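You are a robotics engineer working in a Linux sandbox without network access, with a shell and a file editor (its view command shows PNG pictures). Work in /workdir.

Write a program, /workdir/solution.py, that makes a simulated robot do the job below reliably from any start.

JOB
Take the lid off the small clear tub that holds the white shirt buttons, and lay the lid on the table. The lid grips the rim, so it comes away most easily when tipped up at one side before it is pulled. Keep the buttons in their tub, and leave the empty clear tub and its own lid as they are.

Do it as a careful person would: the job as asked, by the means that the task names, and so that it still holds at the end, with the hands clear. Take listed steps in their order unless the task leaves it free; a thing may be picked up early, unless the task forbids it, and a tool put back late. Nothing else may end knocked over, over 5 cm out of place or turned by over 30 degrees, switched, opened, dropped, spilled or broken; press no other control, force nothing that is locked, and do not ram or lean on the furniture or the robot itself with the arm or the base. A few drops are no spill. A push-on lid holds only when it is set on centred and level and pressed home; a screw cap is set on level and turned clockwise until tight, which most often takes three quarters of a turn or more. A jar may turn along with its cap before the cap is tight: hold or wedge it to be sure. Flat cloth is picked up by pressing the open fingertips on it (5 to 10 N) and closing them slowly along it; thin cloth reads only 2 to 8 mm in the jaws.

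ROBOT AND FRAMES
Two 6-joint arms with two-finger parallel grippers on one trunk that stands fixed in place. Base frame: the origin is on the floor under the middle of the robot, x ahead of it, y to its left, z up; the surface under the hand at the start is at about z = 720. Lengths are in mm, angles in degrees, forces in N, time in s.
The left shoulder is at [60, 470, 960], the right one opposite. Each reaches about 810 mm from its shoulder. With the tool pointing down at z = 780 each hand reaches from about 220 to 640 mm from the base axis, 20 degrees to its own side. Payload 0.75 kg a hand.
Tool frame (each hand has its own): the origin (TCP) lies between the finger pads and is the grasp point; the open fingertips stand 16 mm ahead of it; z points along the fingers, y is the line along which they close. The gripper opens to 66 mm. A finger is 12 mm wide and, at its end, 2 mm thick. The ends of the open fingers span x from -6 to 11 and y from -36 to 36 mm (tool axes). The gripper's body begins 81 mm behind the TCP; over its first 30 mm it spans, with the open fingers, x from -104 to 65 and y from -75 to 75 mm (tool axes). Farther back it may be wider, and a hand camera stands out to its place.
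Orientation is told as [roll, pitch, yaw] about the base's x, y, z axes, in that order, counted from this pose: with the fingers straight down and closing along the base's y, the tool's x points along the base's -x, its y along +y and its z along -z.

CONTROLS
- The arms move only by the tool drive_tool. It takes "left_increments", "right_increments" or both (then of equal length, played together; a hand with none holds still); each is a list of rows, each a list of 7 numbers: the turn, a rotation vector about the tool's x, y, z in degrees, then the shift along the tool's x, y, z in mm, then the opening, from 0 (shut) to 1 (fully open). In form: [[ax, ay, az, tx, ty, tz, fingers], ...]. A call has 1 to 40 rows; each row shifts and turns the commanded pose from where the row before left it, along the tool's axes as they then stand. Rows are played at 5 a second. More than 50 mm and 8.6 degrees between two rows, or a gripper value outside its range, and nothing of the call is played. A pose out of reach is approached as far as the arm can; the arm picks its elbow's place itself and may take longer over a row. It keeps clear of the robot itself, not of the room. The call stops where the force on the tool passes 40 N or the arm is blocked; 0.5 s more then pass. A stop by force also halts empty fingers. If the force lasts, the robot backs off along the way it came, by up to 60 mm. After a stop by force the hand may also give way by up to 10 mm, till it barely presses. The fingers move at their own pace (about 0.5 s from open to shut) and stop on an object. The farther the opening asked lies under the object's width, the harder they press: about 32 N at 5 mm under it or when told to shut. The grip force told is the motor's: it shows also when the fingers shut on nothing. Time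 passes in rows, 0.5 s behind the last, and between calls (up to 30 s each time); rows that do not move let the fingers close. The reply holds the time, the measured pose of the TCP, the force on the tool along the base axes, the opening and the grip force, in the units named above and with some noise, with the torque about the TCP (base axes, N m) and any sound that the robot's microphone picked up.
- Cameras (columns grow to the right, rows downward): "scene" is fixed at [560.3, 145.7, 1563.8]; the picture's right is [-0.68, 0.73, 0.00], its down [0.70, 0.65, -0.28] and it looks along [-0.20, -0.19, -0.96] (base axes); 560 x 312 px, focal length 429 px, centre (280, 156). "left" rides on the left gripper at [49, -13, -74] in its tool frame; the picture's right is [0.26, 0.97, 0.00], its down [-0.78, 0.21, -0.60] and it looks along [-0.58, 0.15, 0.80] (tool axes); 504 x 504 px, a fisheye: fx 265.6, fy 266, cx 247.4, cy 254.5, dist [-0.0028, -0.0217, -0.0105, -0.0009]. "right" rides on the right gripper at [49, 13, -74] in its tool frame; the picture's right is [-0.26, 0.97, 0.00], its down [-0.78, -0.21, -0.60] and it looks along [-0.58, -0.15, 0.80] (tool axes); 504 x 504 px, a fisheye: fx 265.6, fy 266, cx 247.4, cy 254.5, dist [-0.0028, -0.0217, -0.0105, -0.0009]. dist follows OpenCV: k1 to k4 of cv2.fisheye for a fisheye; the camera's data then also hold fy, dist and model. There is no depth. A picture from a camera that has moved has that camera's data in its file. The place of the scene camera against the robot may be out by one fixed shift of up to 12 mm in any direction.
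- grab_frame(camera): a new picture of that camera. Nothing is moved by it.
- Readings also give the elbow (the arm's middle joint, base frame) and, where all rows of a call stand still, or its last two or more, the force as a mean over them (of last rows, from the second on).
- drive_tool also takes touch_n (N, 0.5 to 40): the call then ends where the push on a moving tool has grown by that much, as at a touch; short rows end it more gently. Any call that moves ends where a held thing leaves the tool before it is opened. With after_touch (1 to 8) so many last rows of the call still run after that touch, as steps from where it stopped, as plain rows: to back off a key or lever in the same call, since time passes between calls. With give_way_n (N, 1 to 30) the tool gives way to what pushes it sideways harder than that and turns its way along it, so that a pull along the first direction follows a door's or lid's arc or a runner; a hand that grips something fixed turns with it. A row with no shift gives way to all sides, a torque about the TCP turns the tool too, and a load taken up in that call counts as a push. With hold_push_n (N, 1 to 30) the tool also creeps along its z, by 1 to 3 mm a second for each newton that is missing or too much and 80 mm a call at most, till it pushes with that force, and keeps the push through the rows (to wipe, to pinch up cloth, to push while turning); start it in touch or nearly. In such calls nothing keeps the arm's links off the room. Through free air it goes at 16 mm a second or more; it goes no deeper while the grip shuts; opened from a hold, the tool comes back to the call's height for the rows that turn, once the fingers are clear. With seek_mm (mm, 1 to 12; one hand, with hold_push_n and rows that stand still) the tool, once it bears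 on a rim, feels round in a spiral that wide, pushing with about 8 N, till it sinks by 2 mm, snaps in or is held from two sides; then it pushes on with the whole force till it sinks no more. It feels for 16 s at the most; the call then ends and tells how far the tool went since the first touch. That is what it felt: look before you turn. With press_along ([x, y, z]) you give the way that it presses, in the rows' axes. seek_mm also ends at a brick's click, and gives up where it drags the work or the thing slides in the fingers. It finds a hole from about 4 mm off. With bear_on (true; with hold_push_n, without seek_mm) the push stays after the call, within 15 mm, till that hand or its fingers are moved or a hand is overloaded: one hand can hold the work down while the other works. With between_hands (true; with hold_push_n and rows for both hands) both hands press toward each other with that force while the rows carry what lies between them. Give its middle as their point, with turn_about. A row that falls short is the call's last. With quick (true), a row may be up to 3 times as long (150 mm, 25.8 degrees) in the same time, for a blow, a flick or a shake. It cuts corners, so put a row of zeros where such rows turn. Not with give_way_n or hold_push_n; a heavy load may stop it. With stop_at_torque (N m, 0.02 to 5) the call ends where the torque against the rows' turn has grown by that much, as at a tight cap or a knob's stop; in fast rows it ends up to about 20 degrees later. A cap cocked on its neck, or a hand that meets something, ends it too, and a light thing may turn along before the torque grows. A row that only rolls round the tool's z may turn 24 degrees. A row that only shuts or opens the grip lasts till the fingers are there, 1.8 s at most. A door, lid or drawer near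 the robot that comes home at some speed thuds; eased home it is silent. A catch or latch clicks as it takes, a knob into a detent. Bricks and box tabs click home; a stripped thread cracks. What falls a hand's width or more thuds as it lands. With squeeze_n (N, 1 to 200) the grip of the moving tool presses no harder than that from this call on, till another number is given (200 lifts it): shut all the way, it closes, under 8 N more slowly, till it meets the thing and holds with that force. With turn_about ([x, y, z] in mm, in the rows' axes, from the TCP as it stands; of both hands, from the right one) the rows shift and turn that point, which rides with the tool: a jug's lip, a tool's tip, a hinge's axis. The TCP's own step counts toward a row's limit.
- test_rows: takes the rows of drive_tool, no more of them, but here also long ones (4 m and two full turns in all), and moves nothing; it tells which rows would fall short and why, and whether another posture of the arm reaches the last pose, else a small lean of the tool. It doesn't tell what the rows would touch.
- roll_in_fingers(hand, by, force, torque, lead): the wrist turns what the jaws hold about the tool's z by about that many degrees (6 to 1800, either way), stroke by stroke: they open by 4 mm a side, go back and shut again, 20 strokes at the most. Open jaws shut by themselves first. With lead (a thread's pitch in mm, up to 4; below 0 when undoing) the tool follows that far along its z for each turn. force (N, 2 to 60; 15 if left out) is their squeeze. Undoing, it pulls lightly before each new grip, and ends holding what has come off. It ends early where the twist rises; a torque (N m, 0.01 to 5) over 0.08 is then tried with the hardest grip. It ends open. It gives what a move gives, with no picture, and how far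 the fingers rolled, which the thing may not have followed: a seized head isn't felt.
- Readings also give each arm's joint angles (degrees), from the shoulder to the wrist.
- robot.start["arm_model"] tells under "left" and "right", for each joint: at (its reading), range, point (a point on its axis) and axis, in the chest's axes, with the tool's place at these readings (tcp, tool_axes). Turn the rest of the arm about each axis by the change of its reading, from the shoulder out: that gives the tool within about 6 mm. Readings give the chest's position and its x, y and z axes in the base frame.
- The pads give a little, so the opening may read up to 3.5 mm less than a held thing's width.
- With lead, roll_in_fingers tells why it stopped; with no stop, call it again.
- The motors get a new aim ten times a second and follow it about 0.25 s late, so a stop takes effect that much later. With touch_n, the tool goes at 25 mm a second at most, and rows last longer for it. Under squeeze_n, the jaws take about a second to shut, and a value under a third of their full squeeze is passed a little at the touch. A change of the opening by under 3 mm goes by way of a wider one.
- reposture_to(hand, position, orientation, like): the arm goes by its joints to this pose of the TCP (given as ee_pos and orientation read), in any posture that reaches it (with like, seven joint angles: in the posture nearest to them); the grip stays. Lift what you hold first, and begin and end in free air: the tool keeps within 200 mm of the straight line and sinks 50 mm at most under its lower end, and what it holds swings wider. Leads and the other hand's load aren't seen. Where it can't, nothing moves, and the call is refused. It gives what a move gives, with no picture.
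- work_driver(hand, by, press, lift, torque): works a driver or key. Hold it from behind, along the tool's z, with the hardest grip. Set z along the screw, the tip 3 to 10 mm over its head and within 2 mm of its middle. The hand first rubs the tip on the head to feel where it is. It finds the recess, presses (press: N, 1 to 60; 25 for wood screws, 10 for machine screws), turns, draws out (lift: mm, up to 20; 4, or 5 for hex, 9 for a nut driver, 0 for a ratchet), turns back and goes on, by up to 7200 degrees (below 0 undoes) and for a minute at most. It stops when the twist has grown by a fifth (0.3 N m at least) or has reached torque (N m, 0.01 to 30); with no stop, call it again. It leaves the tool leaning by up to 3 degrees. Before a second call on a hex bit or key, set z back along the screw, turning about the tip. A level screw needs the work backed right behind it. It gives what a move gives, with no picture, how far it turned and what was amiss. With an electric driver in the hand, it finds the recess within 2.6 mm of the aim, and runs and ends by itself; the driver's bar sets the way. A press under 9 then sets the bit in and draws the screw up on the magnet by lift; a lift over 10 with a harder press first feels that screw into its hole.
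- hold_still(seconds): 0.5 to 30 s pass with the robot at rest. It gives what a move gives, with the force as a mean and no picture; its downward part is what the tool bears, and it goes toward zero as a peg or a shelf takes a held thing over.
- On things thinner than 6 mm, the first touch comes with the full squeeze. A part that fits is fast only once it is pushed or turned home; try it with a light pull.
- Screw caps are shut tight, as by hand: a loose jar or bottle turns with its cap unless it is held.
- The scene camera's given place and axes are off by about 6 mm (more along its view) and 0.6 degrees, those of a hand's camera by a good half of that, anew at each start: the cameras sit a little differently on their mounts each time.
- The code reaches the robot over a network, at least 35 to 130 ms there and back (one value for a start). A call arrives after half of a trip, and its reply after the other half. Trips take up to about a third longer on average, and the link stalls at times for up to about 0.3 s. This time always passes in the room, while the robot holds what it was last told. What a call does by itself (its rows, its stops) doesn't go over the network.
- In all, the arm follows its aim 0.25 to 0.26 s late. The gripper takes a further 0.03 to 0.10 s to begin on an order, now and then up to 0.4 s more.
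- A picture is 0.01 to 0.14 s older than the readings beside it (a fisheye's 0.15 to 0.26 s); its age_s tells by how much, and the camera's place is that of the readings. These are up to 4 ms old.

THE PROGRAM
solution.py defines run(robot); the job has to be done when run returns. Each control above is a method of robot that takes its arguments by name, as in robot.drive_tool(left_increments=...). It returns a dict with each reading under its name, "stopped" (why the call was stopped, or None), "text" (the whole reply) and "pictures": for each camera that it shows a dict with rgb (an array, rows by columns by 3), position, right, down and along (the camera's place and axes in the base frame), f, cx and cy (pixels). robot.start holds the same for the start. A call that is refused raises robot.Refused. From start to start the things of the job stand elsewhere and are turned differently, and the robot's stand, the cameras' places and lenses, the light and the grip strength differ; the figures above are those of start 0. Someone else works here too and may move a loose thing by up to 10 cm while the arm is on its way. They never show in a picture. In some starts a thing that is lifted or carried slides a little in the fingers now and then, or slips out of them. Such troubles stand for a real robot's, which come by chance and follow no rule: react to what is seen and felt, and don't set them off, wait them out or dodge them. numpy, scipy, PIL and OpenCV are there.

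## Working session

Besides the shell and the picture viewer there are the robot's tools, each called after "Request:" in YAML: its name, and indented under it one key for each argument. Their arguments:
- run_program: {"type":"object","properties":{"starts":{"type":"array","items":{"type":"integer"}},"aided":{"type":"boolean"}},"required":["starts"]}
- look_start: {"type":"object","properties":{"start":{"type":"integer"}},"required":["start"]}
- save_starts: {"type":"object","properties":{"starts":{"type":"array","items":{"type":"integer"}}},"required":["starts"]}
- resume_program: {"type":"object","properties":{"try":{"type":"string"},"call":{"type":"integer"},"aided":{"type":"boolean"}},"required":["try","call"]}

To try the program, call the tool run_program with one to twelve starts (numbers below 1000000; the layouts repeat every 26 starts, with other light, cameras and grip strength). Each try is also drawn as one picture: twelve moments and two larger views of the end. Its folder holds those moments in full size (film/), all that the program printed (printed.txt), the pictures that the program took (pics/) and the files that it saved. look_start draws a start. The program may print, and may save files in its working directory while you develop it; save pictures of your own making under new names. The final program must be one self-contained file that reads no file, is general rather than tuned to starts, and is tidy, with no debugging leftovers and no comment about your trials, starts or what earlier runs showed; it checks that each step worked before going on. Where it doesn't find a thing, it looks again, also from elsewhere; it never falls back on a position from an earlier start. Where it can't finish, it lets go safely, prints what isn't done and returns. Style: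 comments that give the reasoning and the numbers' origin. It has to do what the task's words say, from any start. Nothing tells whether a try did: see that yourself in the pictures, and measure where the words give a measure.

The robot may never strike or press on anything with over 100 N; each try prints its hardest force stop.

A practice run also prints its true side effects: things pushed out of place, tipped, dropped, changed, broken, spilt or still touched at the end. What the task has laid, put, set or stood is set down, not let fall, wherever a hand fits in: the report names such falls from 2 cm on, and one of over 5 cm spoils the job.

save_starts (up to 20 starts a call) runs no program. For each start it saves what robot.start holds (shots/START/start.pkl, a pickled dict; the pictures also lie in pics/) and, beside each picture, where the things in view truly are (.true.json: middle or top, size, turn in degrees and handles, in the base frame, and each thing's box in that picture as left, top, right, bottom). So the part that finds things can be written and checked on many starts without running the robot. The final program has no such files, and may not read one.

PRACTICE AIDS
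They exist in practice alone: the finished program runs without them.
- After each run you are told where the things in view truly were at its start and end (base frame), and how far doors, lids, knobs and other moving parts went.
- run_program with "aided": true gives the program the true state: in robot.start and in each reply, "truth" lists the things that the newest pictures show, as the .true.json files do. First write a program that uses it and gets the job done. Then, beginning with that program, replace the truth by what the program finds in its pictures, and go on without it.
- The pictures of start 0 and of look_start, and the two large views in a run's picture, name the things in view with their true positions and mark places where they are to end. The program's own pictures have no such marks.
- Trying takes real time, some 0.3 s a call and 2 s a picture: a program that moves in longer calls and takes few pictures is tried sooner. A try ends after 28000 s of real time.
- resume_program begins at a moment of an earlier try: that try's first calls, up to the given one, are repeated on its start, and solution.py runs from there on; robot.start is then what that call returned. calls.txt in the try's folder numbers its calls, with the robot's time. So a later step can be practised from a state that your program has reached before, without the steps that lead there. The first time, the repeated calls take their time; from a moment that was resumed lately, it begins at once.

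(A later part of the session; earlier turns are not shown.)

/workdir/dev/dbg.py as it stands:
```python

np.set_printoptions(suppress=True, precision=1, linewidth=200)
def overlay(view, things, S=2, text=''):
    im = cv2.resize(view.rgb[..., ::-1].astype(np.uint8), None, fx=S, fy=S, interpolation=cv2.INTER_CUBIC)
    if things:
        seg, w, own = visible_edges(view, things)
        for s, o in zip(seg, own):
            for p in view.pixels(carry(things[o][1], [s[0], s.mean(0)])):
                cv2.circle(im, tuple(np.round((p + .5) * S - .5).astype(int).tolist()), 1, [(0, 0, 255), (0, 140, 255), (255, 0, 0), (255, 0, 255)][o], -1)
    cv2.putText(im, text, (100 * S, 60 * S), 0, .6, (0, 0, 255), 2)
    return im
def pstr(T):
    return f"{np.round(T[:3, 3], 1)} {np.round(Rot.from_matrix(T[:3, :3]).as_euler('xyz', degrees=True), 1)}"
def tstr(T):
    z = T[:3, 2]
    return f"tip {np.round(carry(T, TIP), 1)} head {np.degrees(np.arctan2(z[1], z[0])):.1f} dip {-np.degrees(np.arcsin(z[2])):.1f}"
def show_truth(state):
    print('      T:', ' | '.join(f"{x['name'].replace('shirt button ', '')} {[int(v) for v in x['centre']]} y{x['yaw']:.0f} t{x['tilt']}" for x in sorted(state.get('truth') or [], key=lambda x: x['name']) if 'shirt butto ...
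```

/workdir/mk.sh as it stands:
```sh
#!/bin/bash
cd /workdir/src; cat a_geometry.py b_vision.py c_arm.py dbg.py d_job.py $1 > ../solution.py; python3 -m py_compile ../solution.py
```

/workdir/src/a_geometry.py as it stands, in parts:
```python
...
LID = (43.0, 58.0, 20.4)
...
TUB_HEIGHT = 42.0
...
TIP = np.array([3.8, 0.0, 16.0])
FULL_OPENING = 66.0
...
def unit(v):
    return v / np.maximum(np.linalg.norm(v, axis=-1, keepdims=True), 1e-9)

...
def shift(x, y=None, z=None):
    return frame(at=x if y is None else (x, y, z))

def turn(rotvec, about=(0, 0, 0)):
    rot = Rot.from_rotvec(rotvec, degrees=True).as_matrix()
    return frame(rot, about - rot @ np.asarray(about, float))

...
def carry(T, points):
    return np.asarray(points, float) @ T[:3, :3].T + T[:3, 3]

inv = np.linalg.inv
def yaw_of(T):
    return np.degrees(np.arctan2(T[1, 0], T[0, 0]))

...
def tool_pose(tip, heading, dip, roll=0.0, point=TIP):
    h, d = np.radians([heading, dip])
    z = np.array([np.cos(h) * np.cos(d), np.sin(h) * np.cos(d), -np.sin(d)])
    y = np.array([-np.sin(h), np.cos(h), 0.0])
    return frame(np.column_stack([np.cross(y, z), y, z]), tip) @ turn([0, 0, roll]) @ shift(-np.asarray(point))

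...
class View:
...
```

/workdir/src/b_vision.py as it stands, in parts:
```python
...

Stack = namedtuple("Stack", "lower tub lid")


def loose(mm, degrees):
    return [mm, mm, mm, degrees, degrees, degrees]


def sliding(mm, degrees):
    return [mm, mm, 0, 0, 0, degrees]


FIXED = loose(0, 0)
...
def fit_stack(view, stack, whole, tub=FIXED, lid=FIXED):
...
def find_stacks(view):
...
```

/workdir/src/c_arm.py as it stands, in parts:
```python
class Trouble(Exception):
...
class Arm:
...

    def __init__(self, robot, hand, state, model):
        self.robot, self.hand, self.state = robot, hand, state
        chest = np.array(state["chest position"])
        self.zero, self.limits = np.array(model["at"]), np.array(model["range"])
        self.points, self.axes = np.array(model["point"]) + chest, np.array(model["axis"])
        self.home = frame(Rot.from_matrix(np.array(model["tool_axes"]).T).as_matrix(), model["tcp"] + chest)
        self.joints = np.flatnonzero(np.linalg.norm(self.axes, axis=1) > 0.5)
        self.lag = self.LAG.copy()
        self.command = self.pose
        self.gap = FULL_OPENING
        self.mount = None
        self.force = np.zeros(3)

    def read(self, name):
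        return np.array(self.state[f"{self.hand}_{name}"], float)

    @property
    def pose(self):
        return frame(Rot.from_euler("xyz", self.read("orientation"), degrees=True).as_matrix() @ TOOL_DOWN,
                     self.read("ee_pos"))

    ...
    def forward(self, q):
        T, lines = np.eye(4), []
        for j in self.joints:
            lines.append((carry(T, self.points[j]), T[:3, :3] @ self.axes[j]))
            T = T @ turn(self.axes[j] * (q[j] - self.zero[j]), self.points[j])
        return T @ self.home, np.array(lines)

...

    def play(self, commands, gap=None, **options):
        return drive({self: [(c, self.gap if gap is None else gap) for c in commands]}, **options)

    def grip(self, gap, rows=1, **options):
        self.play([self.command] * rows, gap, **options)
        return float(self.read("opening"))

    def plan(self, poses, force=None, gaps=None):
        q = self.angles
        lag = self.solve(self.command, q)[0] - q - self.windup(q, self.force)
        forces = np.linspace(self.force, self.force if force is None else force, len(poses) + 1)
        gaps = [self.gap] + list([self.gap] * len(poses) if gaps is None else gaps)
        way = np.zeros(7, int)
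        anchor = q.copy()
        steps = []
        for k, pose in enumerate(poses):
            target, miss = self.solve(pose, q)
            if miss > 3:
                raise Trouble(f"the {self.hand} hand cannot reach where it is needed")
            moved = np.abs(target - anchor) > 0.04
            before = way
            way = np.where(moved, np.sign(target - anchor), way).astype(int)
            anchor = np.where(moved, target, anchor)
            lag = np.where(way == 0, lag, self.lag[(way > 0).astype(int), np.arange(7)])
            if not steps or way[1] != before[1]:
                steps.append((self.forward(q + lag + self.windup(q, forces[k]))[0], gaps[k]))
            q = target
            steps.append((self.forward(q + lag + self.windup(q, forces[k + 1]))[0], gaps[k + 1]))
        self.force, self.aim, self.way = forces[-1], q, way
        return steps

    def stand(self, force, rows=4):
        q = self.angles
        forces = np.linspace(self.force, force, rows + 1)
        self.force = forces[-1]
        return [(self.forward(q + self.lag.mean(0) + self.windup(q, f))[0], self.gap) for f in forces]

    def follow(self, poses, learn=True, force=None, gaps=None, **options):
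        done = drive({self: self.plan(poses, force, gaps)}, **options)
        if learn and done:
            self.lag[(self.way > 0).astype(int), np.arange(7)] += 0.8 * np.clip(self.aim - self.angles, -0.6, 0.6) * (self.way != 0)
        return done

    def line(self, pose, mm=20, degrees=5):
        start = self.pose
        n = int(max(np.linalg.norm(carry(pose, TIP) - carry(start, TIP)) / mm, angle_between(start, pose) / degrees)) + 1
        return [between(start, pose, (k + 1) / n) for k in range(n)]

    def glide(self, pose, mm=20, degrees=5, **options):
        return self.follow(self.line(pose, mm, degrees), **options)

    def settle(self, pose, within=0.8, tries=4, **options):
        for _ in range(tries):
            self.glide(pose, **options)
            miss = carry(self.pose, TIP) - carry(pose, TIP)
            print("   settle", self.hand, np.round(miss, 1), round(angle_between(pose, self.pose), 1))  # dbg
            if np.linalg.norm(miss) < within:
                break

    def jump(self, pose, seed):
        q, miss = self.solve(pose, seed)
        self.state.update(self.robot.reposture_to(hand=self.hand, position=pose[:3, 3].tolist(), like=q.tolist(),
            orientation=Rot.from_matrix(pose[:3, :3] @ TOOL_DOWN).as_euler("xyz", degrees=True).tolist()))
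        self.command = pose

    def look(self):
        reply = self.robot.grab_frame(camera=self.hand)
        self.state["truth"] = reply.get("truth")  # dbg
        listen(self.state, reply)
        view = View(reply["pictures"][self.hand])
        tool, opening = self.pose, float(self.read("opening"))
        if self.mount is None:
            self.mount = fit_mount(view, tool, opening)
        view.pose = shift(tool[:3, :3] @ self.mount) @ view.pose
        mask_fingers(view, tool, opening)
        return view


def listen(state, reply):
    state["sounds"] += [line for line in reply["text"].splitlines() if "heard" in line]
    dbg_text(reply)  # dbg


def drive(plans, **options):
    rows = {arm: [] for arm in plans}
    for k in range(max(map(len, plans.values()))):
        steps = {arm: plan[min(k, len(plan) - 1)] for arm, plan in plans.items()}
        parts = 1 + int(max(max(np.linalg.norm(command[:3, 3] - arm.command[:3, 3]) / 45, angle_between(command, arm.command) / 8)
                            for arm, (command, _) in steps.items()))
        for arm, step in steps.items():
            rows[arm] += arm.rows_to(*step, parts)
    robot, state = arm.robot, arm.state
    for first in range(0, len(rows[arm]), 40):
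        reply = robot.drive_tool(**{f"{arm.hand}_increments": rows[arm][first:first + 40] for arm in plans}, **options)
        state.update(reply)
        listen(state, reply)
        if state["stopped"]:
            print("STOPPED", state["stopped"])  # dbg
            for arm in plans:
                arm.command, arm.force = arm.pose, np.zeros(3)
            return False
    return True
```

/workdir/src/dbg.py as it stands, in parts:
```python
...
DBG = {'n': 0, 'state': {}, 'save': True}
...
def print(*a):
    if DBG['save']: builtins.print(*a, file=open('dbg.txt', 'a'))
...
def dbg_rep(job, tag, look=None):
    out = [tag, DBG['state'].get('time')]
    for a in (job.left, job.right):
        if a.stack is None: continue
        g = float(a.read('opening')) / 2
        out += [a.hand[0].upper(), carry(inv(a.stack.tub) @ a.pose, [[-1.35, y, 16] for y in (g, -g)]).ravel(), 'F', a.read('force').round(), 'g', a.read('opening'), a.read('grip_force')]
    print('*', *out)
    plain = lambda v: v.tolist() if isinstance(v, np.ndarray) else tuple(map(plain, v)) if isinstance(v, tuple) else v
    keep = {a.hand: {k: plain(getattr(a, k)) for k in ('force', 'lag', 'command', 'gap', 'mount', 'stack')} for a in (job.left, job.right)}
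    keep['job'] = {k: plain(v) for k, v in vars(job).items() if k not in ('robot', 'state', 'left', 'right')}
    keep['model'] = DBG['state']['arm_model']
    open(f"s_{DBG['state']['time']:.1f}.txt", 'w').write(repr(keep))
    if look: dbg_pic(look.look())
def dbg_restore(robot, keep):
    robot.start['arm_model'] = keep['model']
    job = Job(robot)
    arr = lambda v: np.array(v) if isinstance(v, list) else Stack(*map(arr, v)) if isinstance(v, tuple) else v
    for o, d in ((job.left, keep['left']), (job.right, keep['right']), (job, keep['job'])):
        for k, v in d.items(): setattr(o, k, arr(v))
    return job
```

View /workdir/pics/a.png

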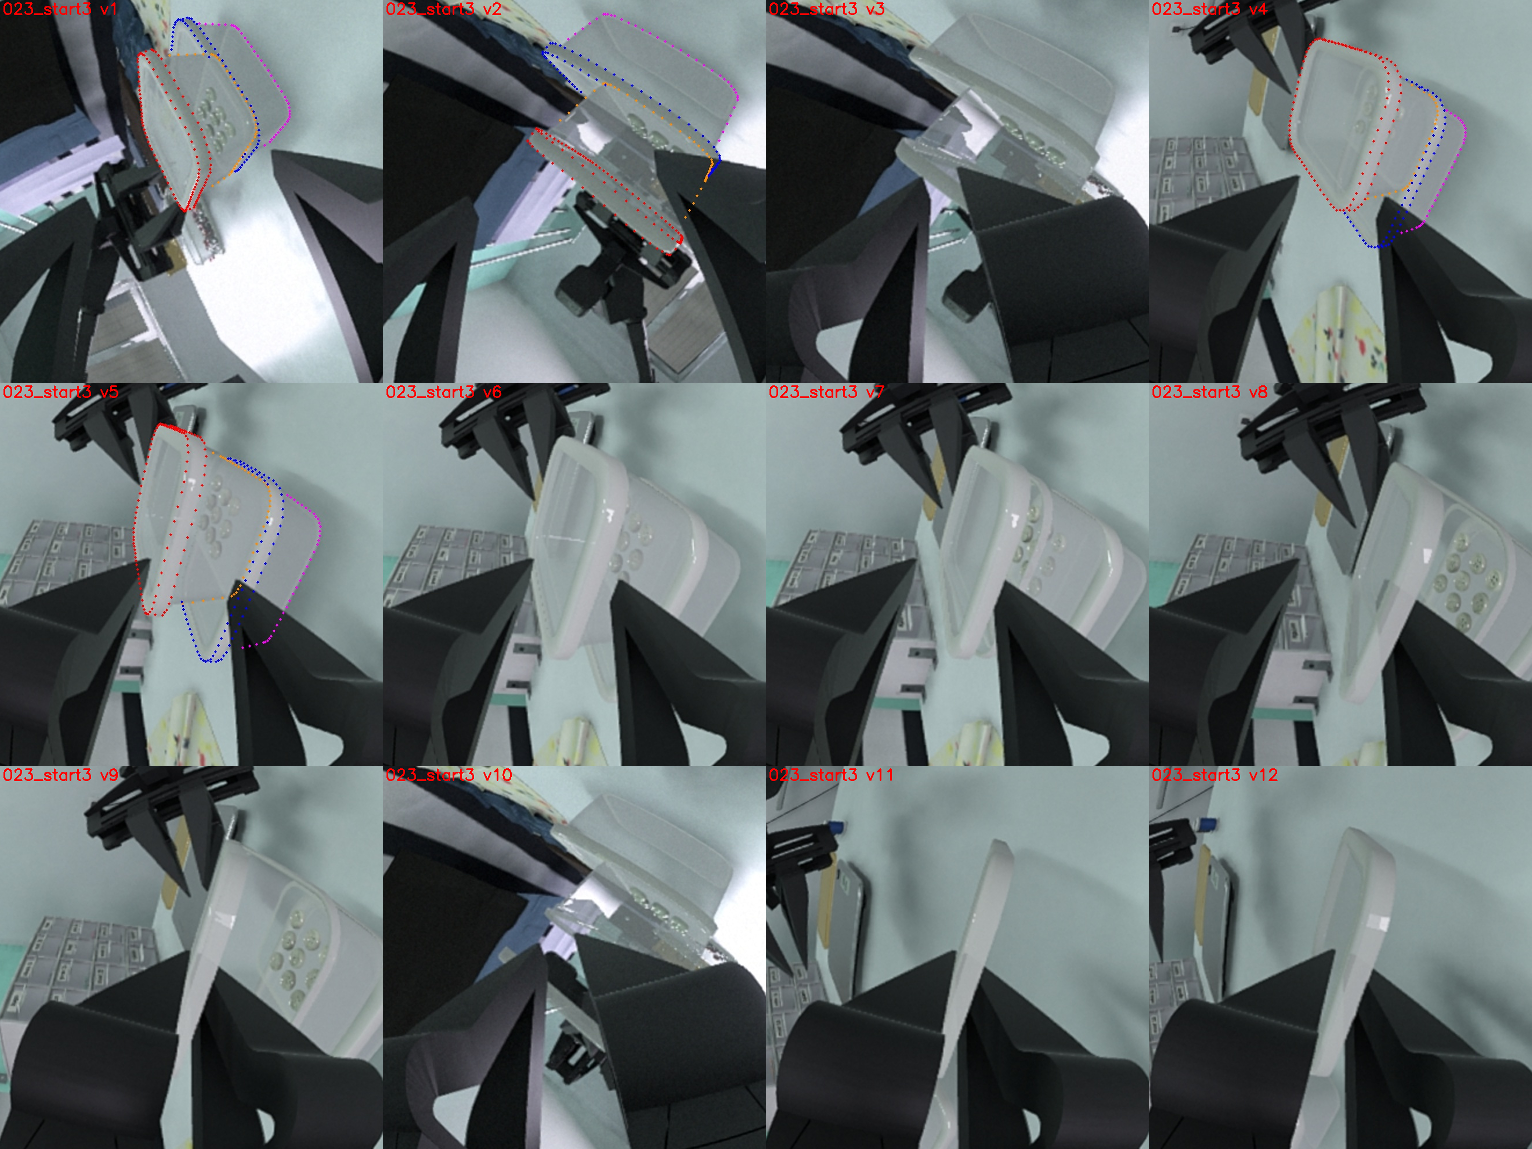

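```bash
cd /workdir && cat runs/*/printed.txt runs/*/dbg.txt | grep -i 'heard' | sed 's/.*heard/heard/' | cut -c1-60| sort | uniq -c; grep -B6 -A3 -i -m1 'snap\|click' runs/*/printed.txt | cut -c1-220 | head -40; cat runs/*/printed.txt runs/*/dbg.txt | grep -i 'stop' | cut -c1-200 | sort | uniq -c | sort -rn | head
```

```text
      2 heard: crack
      9 heard: pop
      2 heard: snap
runs/011_start0/printed.txt-tip [13.6  1.2 44.4] head -90.3 dip 60.0 [-7.8  4.5 -1.2]
runs/011_start0/printed.txt-tip [12.9  2.  44. ] head -90.8 dip 60.1 [ 15.8 -10.7   5.2]
runs/011_start0/printed.txt:    >> heard: snap
runs/011_start0/printed.txt-tip [11.9  3.7 43.6] head -91.5 dip 60.3 [14.3 -9.3 12.3]
runs/011_start0/printed.txt-see1 right 0.34 [549.2  77.8 770.2] [ 1.6 -0.1 -1.9] lo [ 35.8   1.  -42. ] [ 0.   0.  90.2] tip [-33.8 -10.6  41.8] head 19.7 dip 14.3 open 25.9 0.6 F [ 4.8 10.7 -8.2]
runs/011_start0/printed.txt-      T: tub [556, 83, 782] y0 t0 | tub lid [556, 83, 800] y0 t0 | sorting tub [587, 83, 740] y-90 t0 | sorting tub lid [587, 83, 758] y-90 t0
--
runs/014_start0/printed.txt-see8 right 0 [549.4  81.2 775.5] [ 3.7 -0.3  1.5] lo [ 34.   6. -42.] [ 0.   0.  88.6] tip [  2.4 -44.3  16.7] head 55.9 dip 11.4 open 14.4 0.0 F [ -8.5 -28.4   5.2]
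runs/014_start0/printed.txt-      T: tub [555, 82, 782] y-2 t2 | tub lid [554, 82, 801] y-2 t2 | sorting tub [588, 83, 740] y-90 t0 | sorting tub lid [588, 83, 760] y-91 t2
runs/014_start0/printed.txt-    >> heard: pop
runs/014_start0/printed.txt-  20 L [-20.2  50.1  15.7  14.3  48.6  15.8] [-1.5 21.1  5.5] R [ -5.8 -39.4  14.4   6.7 -44.7  27.2] [ -7.6 -26.4   4.7] g 18.7 0.1
runs/014_start0/printed.txt-see9 right 0 [549.4  81.2 775.5] [ 3.7 -0.3  1.5] lo [ 34.   6. -42.] [ 0.   0.  88.6] tip [  3.  -44.7  17.2] head 56.0 dip 11.5 open 18.7 0.1 F [ -7.6 -26.4   4.7]
runs/014_start0/printed.txt-      T: tub [555, 82, 782] y-2 t2 | tub lid [554, 82, 801] y-2 t2 | sorting tub [588, 83, 740] y-89 t0 | sorting tub lid [588, 83, 760] y-91 t2
runs/014_start0/printed.txt:    >> heard: snap
runs/014_start0/printed.txt-  24 L [-20.2  50.1  15.7  14.4  48.6  15.8] [-0.5 21.2  4.9] R [ -5.6 -39.3  14.1   9.2 -45.6  29.2] [ -5.9 -24.2   2.6] g 22.1 0.1
runs/014_start0/printed.txt-see10 right 0 [549.4  81.2 775.5] [ 3.7 -0.3  1.5] lo [ 34.   6. -42.] [ 0.   0.  88.6] tip [  4.3 -45.   18. ] head 55.9 dip 11.4 open 22.1 0.1 F [ -5.9 -24.2   2.6]
runs/014_start0/printed.txt-      T: tub [555, 82, 782] y-2 t2 | tub lid [555, 83, 801] y-1 t2 | sorting tub [588, 83, 740] y-89 t0 | sorting tub lid [588, 83, 760] y-90 t2
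     27     >> stops so far: 1, the hardest at 40 N
      1 {'stopped': None, 'time': 42.4, 'taken': ''}
      1 taken dict_keys(['stopped', 'text', 'taken', 'truth', 'pictures'])
      1 dict_keys(['stopped', 'text', 'time', 'left_ee_pos', 'left_orientation', 'left_force', 'left_moment', 'left_opening', 'left_grip_force', 'left_joint angles', 'left_elbow', 'right_ee_pos', 'right_orien
      1 STOPPED stopped in row 15 (right hand): the force on the tool passed its limit at 40 N (the readings are from after the stop); the commanded pose is now the measured one
      1     >> stopped in row 15 (right hand): the force on the tool passed its limit at 40 N (the readings are from after the stop); the commanded pose is now the measured one
```

```bash
cd /workdir && cp -r src src_v1 && cat > src/d_job.py <<'E'


LEFT_POSTURE = [25, 55, 0, 61, 40, 55, -86]
RIGHT_POSTURE = [48, 54, 0, 84, 6, -30, -94]
PROP_GAP, PRY_GAP, STOP_GAP, HOOK_GAP = 34, 8, 12, 30
HOOK_DIP, LAY_DIP = 12, 30
SQUEEZES = (11, 12, 13)
SCENE_MATCH, HAND_MATCH = 0.28, 0.2
ATTEMPTS = 6


def wall_inset(z):
    return 10.3 - z * np.tan(np.radians(10))


def hook(y, z, gap=HOOK_GAP, dip=HOOK_DIP):
    return tool_pose([0, y, z], -90, dip, -90, TIP + [0, gap / 2, 0])


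class Job:
    def __init__(self, robot):
        self.robot = robot
        self.state = dict(robot.start, lid_loose=False)
        DBG["state"] = self.state  # dbg
        self.left, self.right = (Arm(robot, hand, self.state) for hand in ("left", "right"))
        self.quarter, self.length = 0, 2 * LID[1]
        self.pries = 0
        self.spot = None

    def edge(self, arm):
        side = 1 if arm is self.left else -1
        return arm.stack.tub @ turn([0, 0, 90 * self.quarter]) @ shift(0, side * self.length / 2, 0)

    def inward(self, arm):
        return unit((arm.stack.tub - self.edge(arm))[:3, 3] * [1, 1, 0])

    def see(self, arm, whole, tub, lid=None, guesses=None):
        if lid is None:
            lid = loose(2, 1.5) if self.state["lid_loose"] else FIXED
        for _ in range(2):
            view = arm.look()
            fits = [fit_stack(view, guess, whole, tub, lid) for guess in guesses or [arm.stack]]
            best = int(np.argmax([match for match, _ in fits]))
            if fits[best][0] > HAND_MATCH:
                arm.stack = fits[best][1]
                return best
        raise Trouble(f"the {arm.hand} camera does not show the tubs where they were")

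    def locate(self):
        for _ in range(2):
            view = View(self.robot.grab_frame(camera="scene")["pictures"]["scene"])
            found = [stack for match, stack in find_stacks(view) if match > SCENE_MATCH]
            if found:
                return view, found
        raise Trouble("the button tub is not to be seen")

    def find(self):
        left, right = self.left, self.right
        overview, found = self.locate()
        left.jump(shift(found[0].tub[:3, 3]) @ tool_pose([0, 120, 100], -90, 55), LEFT_POSTURE)
        place = found[self.see(left, loose(14, 3), sliding(5, 3), guesses=found)].tub
        self.quarter = int(np.round((-10 - yaw_of(place)) / 90))
        self.length = 2 * LID[1 - self.quarter % 2]
        self.spot = np.array([-140, 10, -TUB_HEIGHT])
        left.glide(self.edge(left) @ tool_pose([0, 35, 30], -90, 30))
        self.see(left, loose(6, 2), sliding(2, 1.5))
        right.stack = left.stack.moved(place @ inv(left.stack.tub))
        right.jump(self.edge(right) @ tool_pose([-100, -57, 125], 45, 20, -90), RIGHT_POSTURE)
        self.see(right, loose(14, 3), sliding(1, 1))
        right.glide(self.edge(right) @ tool_pose([-45, -35, 55], 50, 20, -60))
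        self.see(right, loose(6, 2), sliding(1, 1))

    def prop(self, clear):
        return self.edge(self.left) @ tool_pose([0, clear - wall_inset(16), 16], -90, 30, 0, [-1.35, 0, 16])

    def lever(self, clear, z):
        tip = [-3 - 0.3 * clear, wall_inset(z) - clear, z]
        return self.edge(self.right) @ tool_pose(tip, 54, 13, -50, [-1.35, PRY_GAP / 2 + 1, 16])

    def approach(self):
        left, right = self.left, self.right
        left.glide(self.prop(14), mm=8)
        self.see(left, loose(4, 1.5), sliding(0.7, 0.7))
        left.grip(PROP_GAP)
        right.glide(self.lever(30, 22), mm=10)
        self.see(right, loose(4, 1.5), sliding(0.7, 0.7))
        right.grip(PRY_GAP)
        right.settle(self.lever(10, 17), mm=5)
        self.see(right, loose(2, 0.7), sliding(0.7, 0.7))
        left.settle(self.prop(0), mm=3, tries=3)
        right.settle(self.lever(4, 17), mm=3)
        right.glide(self.lever(-2, 18), mm=2, learn=False)
        dbg_rep(self, "touch", left)  # dbg

    def pry(self):
        left, right = self.left, self.right
        squeeze = SQUEEZES[min(self.pries, len(SQUEEZES) - 1)]
        inward = {arm: self.inward(arm) for arm in (left, right)}
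        drive({arm: arm.plan(arm.line(shift(2, 0, 9) @ arm.pose, 1.2), force=6 * way) for arm, way in inward.items()})
        dbg_rep(self, "6N")  # dbg
        drive({arm: arm.stand(squeeze * way) for arm, way in inward.items()})
        dbg_rep(self, "full", left)  # dbg
        self.pries += 1
        for gap in range(PRY_GAP + 4, 37, 4):
            right.grip(gap)
            print("gap", gap, right.read("opening"))  # dbg
            if self.state["lid_loose"]:
                break
        dbg_rep(self, "pried", left)  # dbg
        drive({arm: arm.stand(0 * way) for arm, way in inward.items()})
        right.glide(shift(-20 * inward[right]) @ right.pose, mm=1, learn=False)
        left.glide(shift(-30 * inward[left]) @ left.pose, mm=4, learn=False)
        dbg_rep(self, "off")  # dbg
        if not self.state["lid_loose"]:
            raise Trouble("the lid did not come loose")

    def watch(self):
        self.right.glide(self.edge(self.right) @ tool_pose([-50, -35, 65], 50, 22, -90))
        self.right.grip(FULL_OPENING)
        self.see(self.right, loose(6, 2), sliding(5, 3))

    def backstop(self, clear):
        return self.edge(self.right) @ tool_pose([0, -clear, 37], 54, 13, -50)

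    def block(self):
        right = self.right
        self.watch()
        right.glide(self.backstop(25), mm=10)
        self.see(right, loose(4, 1.5), sliding(1.5, 1))
        right.grip(STOP_GAP)
        right.settle(self.backstop(14), mm=3)
        dbg_rep(self, "blocked")  # dbg

    def tip_up(self):
        left, right = self.left, self.right
        left.stack = right.stack.moved(left.stack.lower @ inv(right.stack.lower))
        left.glide(self.edge(left) @ hook(40, 55, dip=25))
        left.grip(HOOK_GAP)
        self.see(left, loose(12, 3), sliding(2.5, 2))
        left.settle(self.edge(left) @ hook(18, 27), mm=6)
        self.see(left, loose(4, 1.5), sliding(1.5, 1))
        edge = self.edge(left)
        left.settle(edge @ hook(0, 28), mm=3)
        left.glide(edge @ hook(-6, 28), mm=2, learn=False)
        dbg_rep(self, "under")  # dbg
        left.glide(edge @ hook(-6, 49), mm=2, learn=False)
        level = left.stack.moved(edge @ shift(0, -5, 0) @ inv(edge), "tub", "lid")
        lid_up = level.moved(edge @ turn([7, 0, 0], (0, -self.length, 40)) @ inv(edge), "lid")
        tub_up = level.moved(edge @ turn([7, 0, 0], (0, -self.length, 0)) @ inv(edge), "tub", "lid")
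        dbg_rep(self, "hooked")  # dbg
        if self.see(left, loose(3, 1), sliding(3, 1.5), loose(1.5, 1), [lid_up, tub_up, level]) != 0:
            left.glide(edge @ hook(-3, 30), mm=2, learn=False)
            raise Trouble("the lid did not rise on the finger")
        self.aim = edge

    def take(self):
        left, right, edge = self.left, self.right, self.aim
        left.glide(edge @ hook(-40, 80), mm=3)
        dbg_rep(self, "tipped", left)  # dbg
        right.glide(self.backstop(35), mm=5)
        gaps = (26, 22, 18, 14, 10, 7)
        left.follow([edge @ hook(-40, 80, gap) for gap in gaps], gaps=gaps)
        left.grip(0, rows=2, squeeze_n=12)
        dbg_rep(self, "pinched", left)  # dbg
        if left.read("opening") < 1.2:
            raise Trouble("the jaws shut beside the lid")
        left.glide(edge @ hook(-40, 100, 6), mm=6)
        dbg_rep(self, "lifted")  # dbg
        right.stack = right.stack.moved(shift(-5 * self.inward(right)), "tub")._replace(lid=None)
        self.watch()

    def lay(self):
        left = self.left
        spot = shift(self.spot) @ self.edge(left)
        left.glide(spot @ hook(-35, 140, 6))
        left.glide(spot @ hook(-35, 85, 6, LAY_DIP), mm=10)
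        left.glide(spot @ hook(-35, 62, 6, LAY_DIP), mm=4)
        dbg_rep(self, "far edge down", left)  # dbg
        heights = np.linspace(62, 9, 18)
        gaps = np.linspace(8, 50, len(heights))
        reach = self.length - 18
        left.follow([spot @ hook(np.sqrt(reach ** 2 - z ** 2) - self.length, z, gap, LAY_DIP) for z, gap in zip(heights, gaps)], gaps=gaps, learn=False)
        dbg_rep(self, "lowered", left)  # dbg
        print("tip z", carry(inv(spot) @ left.pose, TIP + [0, 25, 0]))  # dbg
        left.glide(spot @ hook(20, 9, 50, 58), mm=3, degrees=3, learn=False)
        dbg_rep(self, "out", left)  # dbg
        left.glide(spot @ hook(30, 70, 50, 58))
        left.grip(FULL_OPENING, squeeze_n=200)
        dbg_rep(self, "laid", left)  # dbg

    def retreat(self):
        for arm in (self.left, self.right):
            arm.go_home()


def run(robot):
    job = Job(robot)
    for _ in range(2):
        try:
            job.find()
            if not job.state["lid_loose"]:
                job.approach()
                job.pry()
            job.block()
            job.tip_up()
            job.take()
            job.lay()
            job.retreat()
            return
        except Trouble as trouble:
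            print("TROUBLE", trouble)
            job.retreat()
E
python3 - <<'E'
s=open('/workdir/src/c_arm.py').read()
s=s.replace('''    def __init__(self, robot, hand, state, model):
        self.robot, self.hand, self.state = robot, hand, state
''','''    def __init__(self, robot, hand, state):
        self.robot, self.hand, self.state = robot, hand, state
        model = state["arm_model"][hand]
''')
s=s.replace('''        self.force = np.zeros(3)

    def read''','''        self.force = np.zeros(3)
        self.stack = None
        self.rest = self.angles

    def read''')
a=s.index('    def play(self'); b=s.index('    def plan(self')
s=s[:a]+'''    def grip(self, gap, rows=1, **options):
        drive({self: [(self.command, gap)] * rows}, **options)

'''+s[b:]
s=s.replace('def stand(self, force, rows=4)','def stand(self, force, rows=6)')
s=s.replace('''        done = drive({self: self.plan(poses, force, gaps)}, **options)
        if learn and done:''','''        drive({self: self.plan(poses, force, gaps)}, **options)
        if learn:''').replace("        return done\n","")
s=s.replace('within=0.8, tries=4','within=0.8, tries=2')
s=s.replace('''    def look(self):''','''    def go_home(self):
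        home = self.forward(self.rest)[0]
        if self.pose[2, 3] < home[2, 3] - 30:
            back = -50 * self.pose[:3, 2] * [1, 1, 0]
            self.glide(shift(back) @ self.pose, mm=5, force=np.zeros(3), learn=False)
            self.glide(shift(0, 0, home[2, 3] - 30 - self.pose[2, 3]) @ self.pose, learn=False)
        self.jump(home, self.rest)
        self.grip(FULL_OPENING, squeeze_n=200)

    def look(self):''')
s=s.replace('''    state["sounds"] += [line for line in reply["text"].splitlines() if "heard" in line]
''','''    for line in reply["text"].splitlines():
        for sound in re.findall(r"pop|snap", line) if "heard" in line else []:
            state["lid_loose"] = sound == "pop"
''')
s=s.replace('''            return False
    return True''','''            raise Trouble(state["stopped"])''')
open('/workdir/src/c_arm.py','w').write(s)
s=open('/workdir/src/a_geometry.py').read()
s="import re\n"+s
open('/workdir/src/a_geometry.py','w').write(s)
s=open('/workdir/src/b_vision.py').read()
s=s.replace('''Stack = namedtuple("Stack", "lower tub lid")
''','''class Stack(namedtuple("Stack", "lower tub lid")):
    def moved(self, motion, *parts):
        return self._replace(**{part: motion @ getattr(self, part) for part in parts or self._fields})
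''')
open('/workdir/src/b_vision.py','w').write(s)
s=open('/workdir/src/dbg.py').read()
s=s.replace("'mount', 'stack')","'mount', 'stack', 'rest')").replace("    keep['model'] =","    keep['loose'] = DBG['state']['lid_loose']\n    keep['model'] =").replace("    return job\n","    job.state['lid_loose'] = keep['loose']\n    return job\n")
s=s.replace("    if look: dbg_pic","    if look and DBG['state'].get('truth'): dbg_pic")
open('/workdir/src/dbg.py','w').write(s)
E
./mk.sh
```

```text
(no output)
```

Request:
run_program:
  starts: [1,4,6,7]
  aided: true

```text
start 1: the program ran to its end; ended at 138 s after 85 calls; force stops 0; side effects: none; picture: runs/024_start1/film.png
truly, at the start (base frame, mm): shirt button tub middle [560.0, 79.0, 782.0], turned 0.0 degrees; white table top [570.0, 165.0, 720.0], turned -90.0 degrees; shirt button tub lid middle [560.0, 79.0, 801.0], turned 0.0 degrees; 11 mm shirt button middle [547.0, 83.0, 766.0], turned -8.0 degrees; 11 mm shirt button middle [560.0, 77.0, 766.0], turned 58.0 degrees; 11 mm shirt button middle [576.0, 94.0, 766.0], turned 82.0 degrees; 15 mm domed button middle [485.0, 411.0, 727.0], turned -26.0 degrees; 12.5 mm flower button middle [505.0, 403.0, 730.0], turned 52.0 degrees; 15 mm flower button middle [495.0, 410.0, 726.0], turned 81.0 degrees; 15 mm domed button middle [499.0, 413.0, 729.0], turned 84.0 degrees; 11 mm shirt button middle [572.0, 61.0, 766.0], turned 41.0 degrees; 12.5 mm button middle [512.0, 405.0, 726.0], turned 176.0 degrees; 12.5 mm button middle [508.0, 415.0, 730.0], turned -53.0 degrees; 10 mm button middle [526.0, 405.0, 731.0], turned -140.0 degrees; 15 mm button middle [498.0, 424.0, 730.0], turned 48.0 degrees; 10 mm button middle [486.0, 430.0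, 728.0], turned -159.0 degrees
truly, at the end (base frame, mm): shirt button tub middle [559.0, 73.0, 782.0], turned -1.0 degrees; white table top [570.0, 165.0, 720.0], turned -90.0 degrees; 11 mm shirt button middle [548.0, 103.0, 772.0], turned -7.0 degrees; shirt button tub lid middle [425.0, 82.0, 723.0], turned 2.0 degrees; 11 mm shirt button middle [546.0, 75.0, 766.0], turned -8.0 degrees; 11 mm shirt button middle [561.0, 91.0, 766.0], turned 50.0 degrees; 11 mm shirt button middle [544.0, 57.0, 766.0], turned -4.0 degrees; 11 mm shirt button middle [560.0, 71.0, 766.0], turned 58.0 degrees; 11 mm shirt button middle [576.0, 87.0, 766.0], turned 81.0 degrees; 15 mm domed button middle [485.0, 411.0, 727.0], turned -26.0 degrees; 12.5 mm flower button middle [505.0, 403.0, 730.0], turned 52.0 degrees; 11 mm shirt button middle [556.0, 57.0, 766.0], turned 74.0 degrees; 11 mm shirt button middle [573.0, 72.0, 766.0], turned 40.0 degrees; 15 mm flower button middle [495.0, 410.0, 726.0], turned 81.0 degrees; 15 mm domed button middle [499.0, 413.0, 729.0], turned 84.0 degrees; 12.5 mm button middle [512.0, 405.0, 726.0], turned 176.0 degrees
truly, parts that move: scale tare button slides from 0 (shut) to 2 (open) mm: -0 at the start, -0 to -0 on the way, -0 at the end

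start 4: the program ran to its end; ended at 152 s after 80 calls; force stops 0; side effects: none; picture: runs/024_start4/film.png
truly, at the start (base frame, mm): shirt button tub middle [560.0, 79.0, 782.0], turned 0.0 degrees; white table top [570.0, 165.0, 720.0], turned -90.0 degrees; scale middle [425.0, -260.0, 729.0], turned -87.0 degrees; 12.5 mm flower button middle [506.0, 403.0, 730.0], turned 52.0 degrees; 15 mm domed button middle [486.0, 411.0, 727.0], turned -26.0 degrees; 15 mm domed button middle [499.0, 412.0, 729.0], turned 84.0 degrees; 12.5 mm button middle [508.0, 415.0, 730.0], turned -54.0 degrees; 12.5 mm domed button middle [540.0, 405.0, 734.0], turned -161.0 degrees; 15 mm button middle [498.0, 424.0, 730.0], turned 48.0 degrees; 12.5 mm button middle [520.0, 416.0, 728.0], turned -97.0 degrees; 10 mm button middle [486.0, 430.0, 728.0], turned -159.0 degrees; 15 mm flower button middle [515.0, 426.0, 730.0], turned 102.0 degrees; 15 mm domed button middle [547.0, 408.0, 732.0], turned 43.0 degrees; 15 mm flower button middle [531.0, 423.0, 731.0], turned -61.0 degrees; 15 mm flower button middle [561.0, 402.0, 732.0], turned -62.0 degrees; mixed button tub middle [543.0, 433.0, 745.0], turned -93.0 degrees
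truly, at the end (base frame, mm): shirt button tub middle [560.0, 75.0, 782.0], turned -2.0 degrees; white table top [570.0, 165.0, 720.0], turned -90.0 degrees; scale middle [425.0, -260.0, 729.0], turned -87.0 degrees; 15 mm domed button middle [486.0, 411.0, 727.0], turned -26.0 degrees; 15 mm domed button middle [499.0, 412.0, 729.0], turned 84.0 degrees; 15 mm button middle [498.0, 424.0, 730.0], turned 48.0 degrees; 15 mm flower button middle [515.0, 426.0, 730.0], turned 102.0 degrees; mixed button tub middle [543.0, 433.0, 745.0], turned -93.0 degrees; 15 mm flower button middle [519.0, 437.0, 733.0], turned -81.0 degrees; 12.5 mm button middle [531.0, 441.0, 733.0], turned 28.0 degrees; 12.5 mm button middle [510.0, 457.0, 729.0], turned -85.0 degrees; scale tare button middle [342.0, -319.0, 739.0], slid to -0.0 (shut 0.0, open 2.0); 15 mm button middle [542.0, 452.0, 732.0], turned -117.0 degrees; mixed button tub lid middle [547.0, 437.0, 723.0], turned -93.0 degrees; 15 mm button middle [532.0, 464.0, 730.0], turned 103.0 degrees; shirt button tub lid middle [560.0, 43.0, 800.0], turned -2.0 degrees
truly, parts that move: scale tare button slides from 0 (shut) to 2 (open) mm: -0 at the start, -0 to -0 on the way, -0 at the end

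start 6: the program ran to its end; ended at 136 s after 82 calls; force stops 0; side effects: none; picture: runs/024_start6/film.png
truly, at the start (base frame, mm): shirt button tub middle [560.0, 79.0, 782.0], turned 0.0 degrees; white table top [570.0, 165.0, 720.0], turned -90.0 degrees; 12.5 mm flower button middle [506.0, 403.0, 730.0], turned 52.0 degrees; 15 mm domed button middle [486.0, 411.0, 727.0], turned -26.0 degrees; 15 mm domed button middle [499.0, 412.0, 729.0], turned 84.0 degrees; 10 mm button middle [526.0, 405.0, 731.0], turned -140.0 degrees; 12.5 mm button middle [508.0, 415.0, 730.0], turned -54.0 degrees; 12.5 mm domed button middle [540.0, 405.0, 734.0], turned -161.0 degrees; 15 mm flower button middle [496.0, 410.0, 726.0], turned 81.0 degrees; 15 mm button middle [498.0, 424.0, 730.0], turned 48.0 degrees; 12.5 mm button middle [512.0, 404.0, 726.0], turned 176.0 degrees; 12.5 mm button middle [535.0, 403.0, 729.0], turned 42.0 degrees; 15 mm flower button middle [515.0, 426.0, 730.0], turned 102.0 degrees; 10 mm button middle [486.0, 430.0, 728.0], turned -159.0 degrees; 12.5 mm button middle [524.0, 407.0, 726.0], turned 144.0 degrees; 12.5 mm button middle [520.0, 416.0, 728.0], turned -97.0 degrees
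truly, at the end (base frame, mm): shirt button tub middle [563.0, 71.0, 782.0], turned -2.0 degrees; white table top [570.0, 165.0, 720.0], turned -90.0 degrees; 12.5 mm flower button middle [506.0, 403.0, 730.0], turned 52.0 degrees; 15 mm domed button middle [486.0, 411.0, 727.0], turned -26.0 degrees; 15 mm domed button middle [499.0, 412.0, 729.0], turned 84.0 degrees; 10 mm button middle [526.0, 405.0, 731.0], turned -140.0 degrees; 12.5 mm button middle [508.0, 415.0, 730.0], turned -54.0 degrees; 15 mm flower button middle [496.0, 410.0, 726.0], turned 81.0 degrees; 12.5 mm domed button middle [540.0, 405.0, 734.0], turned -161.0 degrees; 15 mm button middle [498.0, 424.0, 730.0], turned 48.0 degrees; 12.5 mm button middle [512.0, 404.0, 726.0], turned 176.0 degrees; 12.5 mm button middle [535.0, 403.0, 729.0], turned 42.0 degrees; 10 mm button middle [486.0, 430.0, 728.0], turned -159.0 degrees; 15 mm flower button middle [515.0, 426.0, 730.0], turned 102.0 degrees; 12.5 mm button middle [524.0, 407.0, 726.0], turned 144.0 degrees; 12.5 mm button middle [520.0, 416.0, 728.0], turned -97.0 degrees
truly, parts that move: scale tare button slides from 0 (shut) to 2 (open) mm: -0 at the start, -0 to -0 on the way, -0 at the end

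start 7: the program ran to its end; ended at 141 s after 82 calls; force stops 0; side effects: none; picture: runs/024_start7/film.png
truly, at the start (base frame, mm): shirt button tub middle [560.0, 29.0, 782.0], turned 0.0 degrees; white table top [570.0, 115.0, 720.0], turned -90.0 degrees; shirt button tub lid middle [560.0, 29.0, 801.0], turned 0.0 degrees; scale middle [432.0, -310.0, 729.0], turned -87.0 degrees; sorting tub lid middle [590.0, 30.0, 758.0], turned -90.0 degrees; 15 mm domed button middle [485.0, 361.0, 727.0], turned -26.0 degrees; scale tare button middle [349.0, -369.0, 739.0], slid to -0.0 (shut 0.0, open 2.0); 12.5 mm flower button middle [505.0, 353.0, 730.0], turned 52.0 degrees; 15 mm flower button middle [495.0, 360.0, 726.0], turned 81.0 degrees; 15 mm domed button middle [499.0, 363.0, 729.0], turned 84.0 degrees; sorting tub middle [590.0, 30.0, 740.0], turned -90.0 degrees; 15 mm button middle [498.0, 374.0, 730.0], turned 48.0 degrees; 10 mm button middle [486.0, 380.0, 728.0], turned -159.0 degrees; 15 mm flower button middle [515.0, 376.0, 730.0], turned 102.0 degrees; 12.5 mm flower button middle [486.0, 392.0, 728.0], turned -63.0 degrees; 12.5 mm flower button middle [495.0, 390.0, 726.0], turned 36.0 degrees
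truly, at the end (base frame, mm): shirt button tub middle [561.0, 21.0, 782.0], turned 0.0 degrees; white table top [570.0, 115.0, 720.0], turned -90.0 degrees; shirt button tub lid middle [423.0, 39.0, 723.0], turned 2.0 degrees; 11 mm shirt button middle [545.0, 5.0, 766.0], turned -4.0 degrees; 11 mm shirt button middle [558.0, 5.0, 766.0], turned 74.0 degrees; 11 mm shirt button middle [548.0, 24.0, 766.0], turned -8.0 degrees; 11 mm shirt button middle [548.0, 39.0, 766.0], turned -6.0 degrees; 11 mm shirt button middle [561.0, 19.0, 766.0], turned 58.0 degrees; 11 mm shirt button middle [573.0, 3.0, 766.0], turned 41.0 degrees; 11 mm shirt button middle [562.0, 38.0, 766.0], turned 50.0 degrees; scale middle [432.0, -310.0, 729.0], turned -87.0 degrees; 11 mm shirt button middle [574.0, 20.0, 766.0], turned 41.0 degrees; 11 mm shirt button middle [577.0, 35.0, 766.0], turned 82.0 degrees; 15 mm domed button middle [485.0, 361.0, 727.0], turned -26.0 degrees; sorting tub lid middle [590.0, 30.0, 758.0], turned -90.0 degrees; 15 mm flower button middle [495.0, 360.0, 726.0], turned 81.0 degrees
truly, parts that move: scale tare button slides from 0 (shut) to 2 (open) mm: -0 at the start, -0 to -0 on the way, -0 at the end
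```

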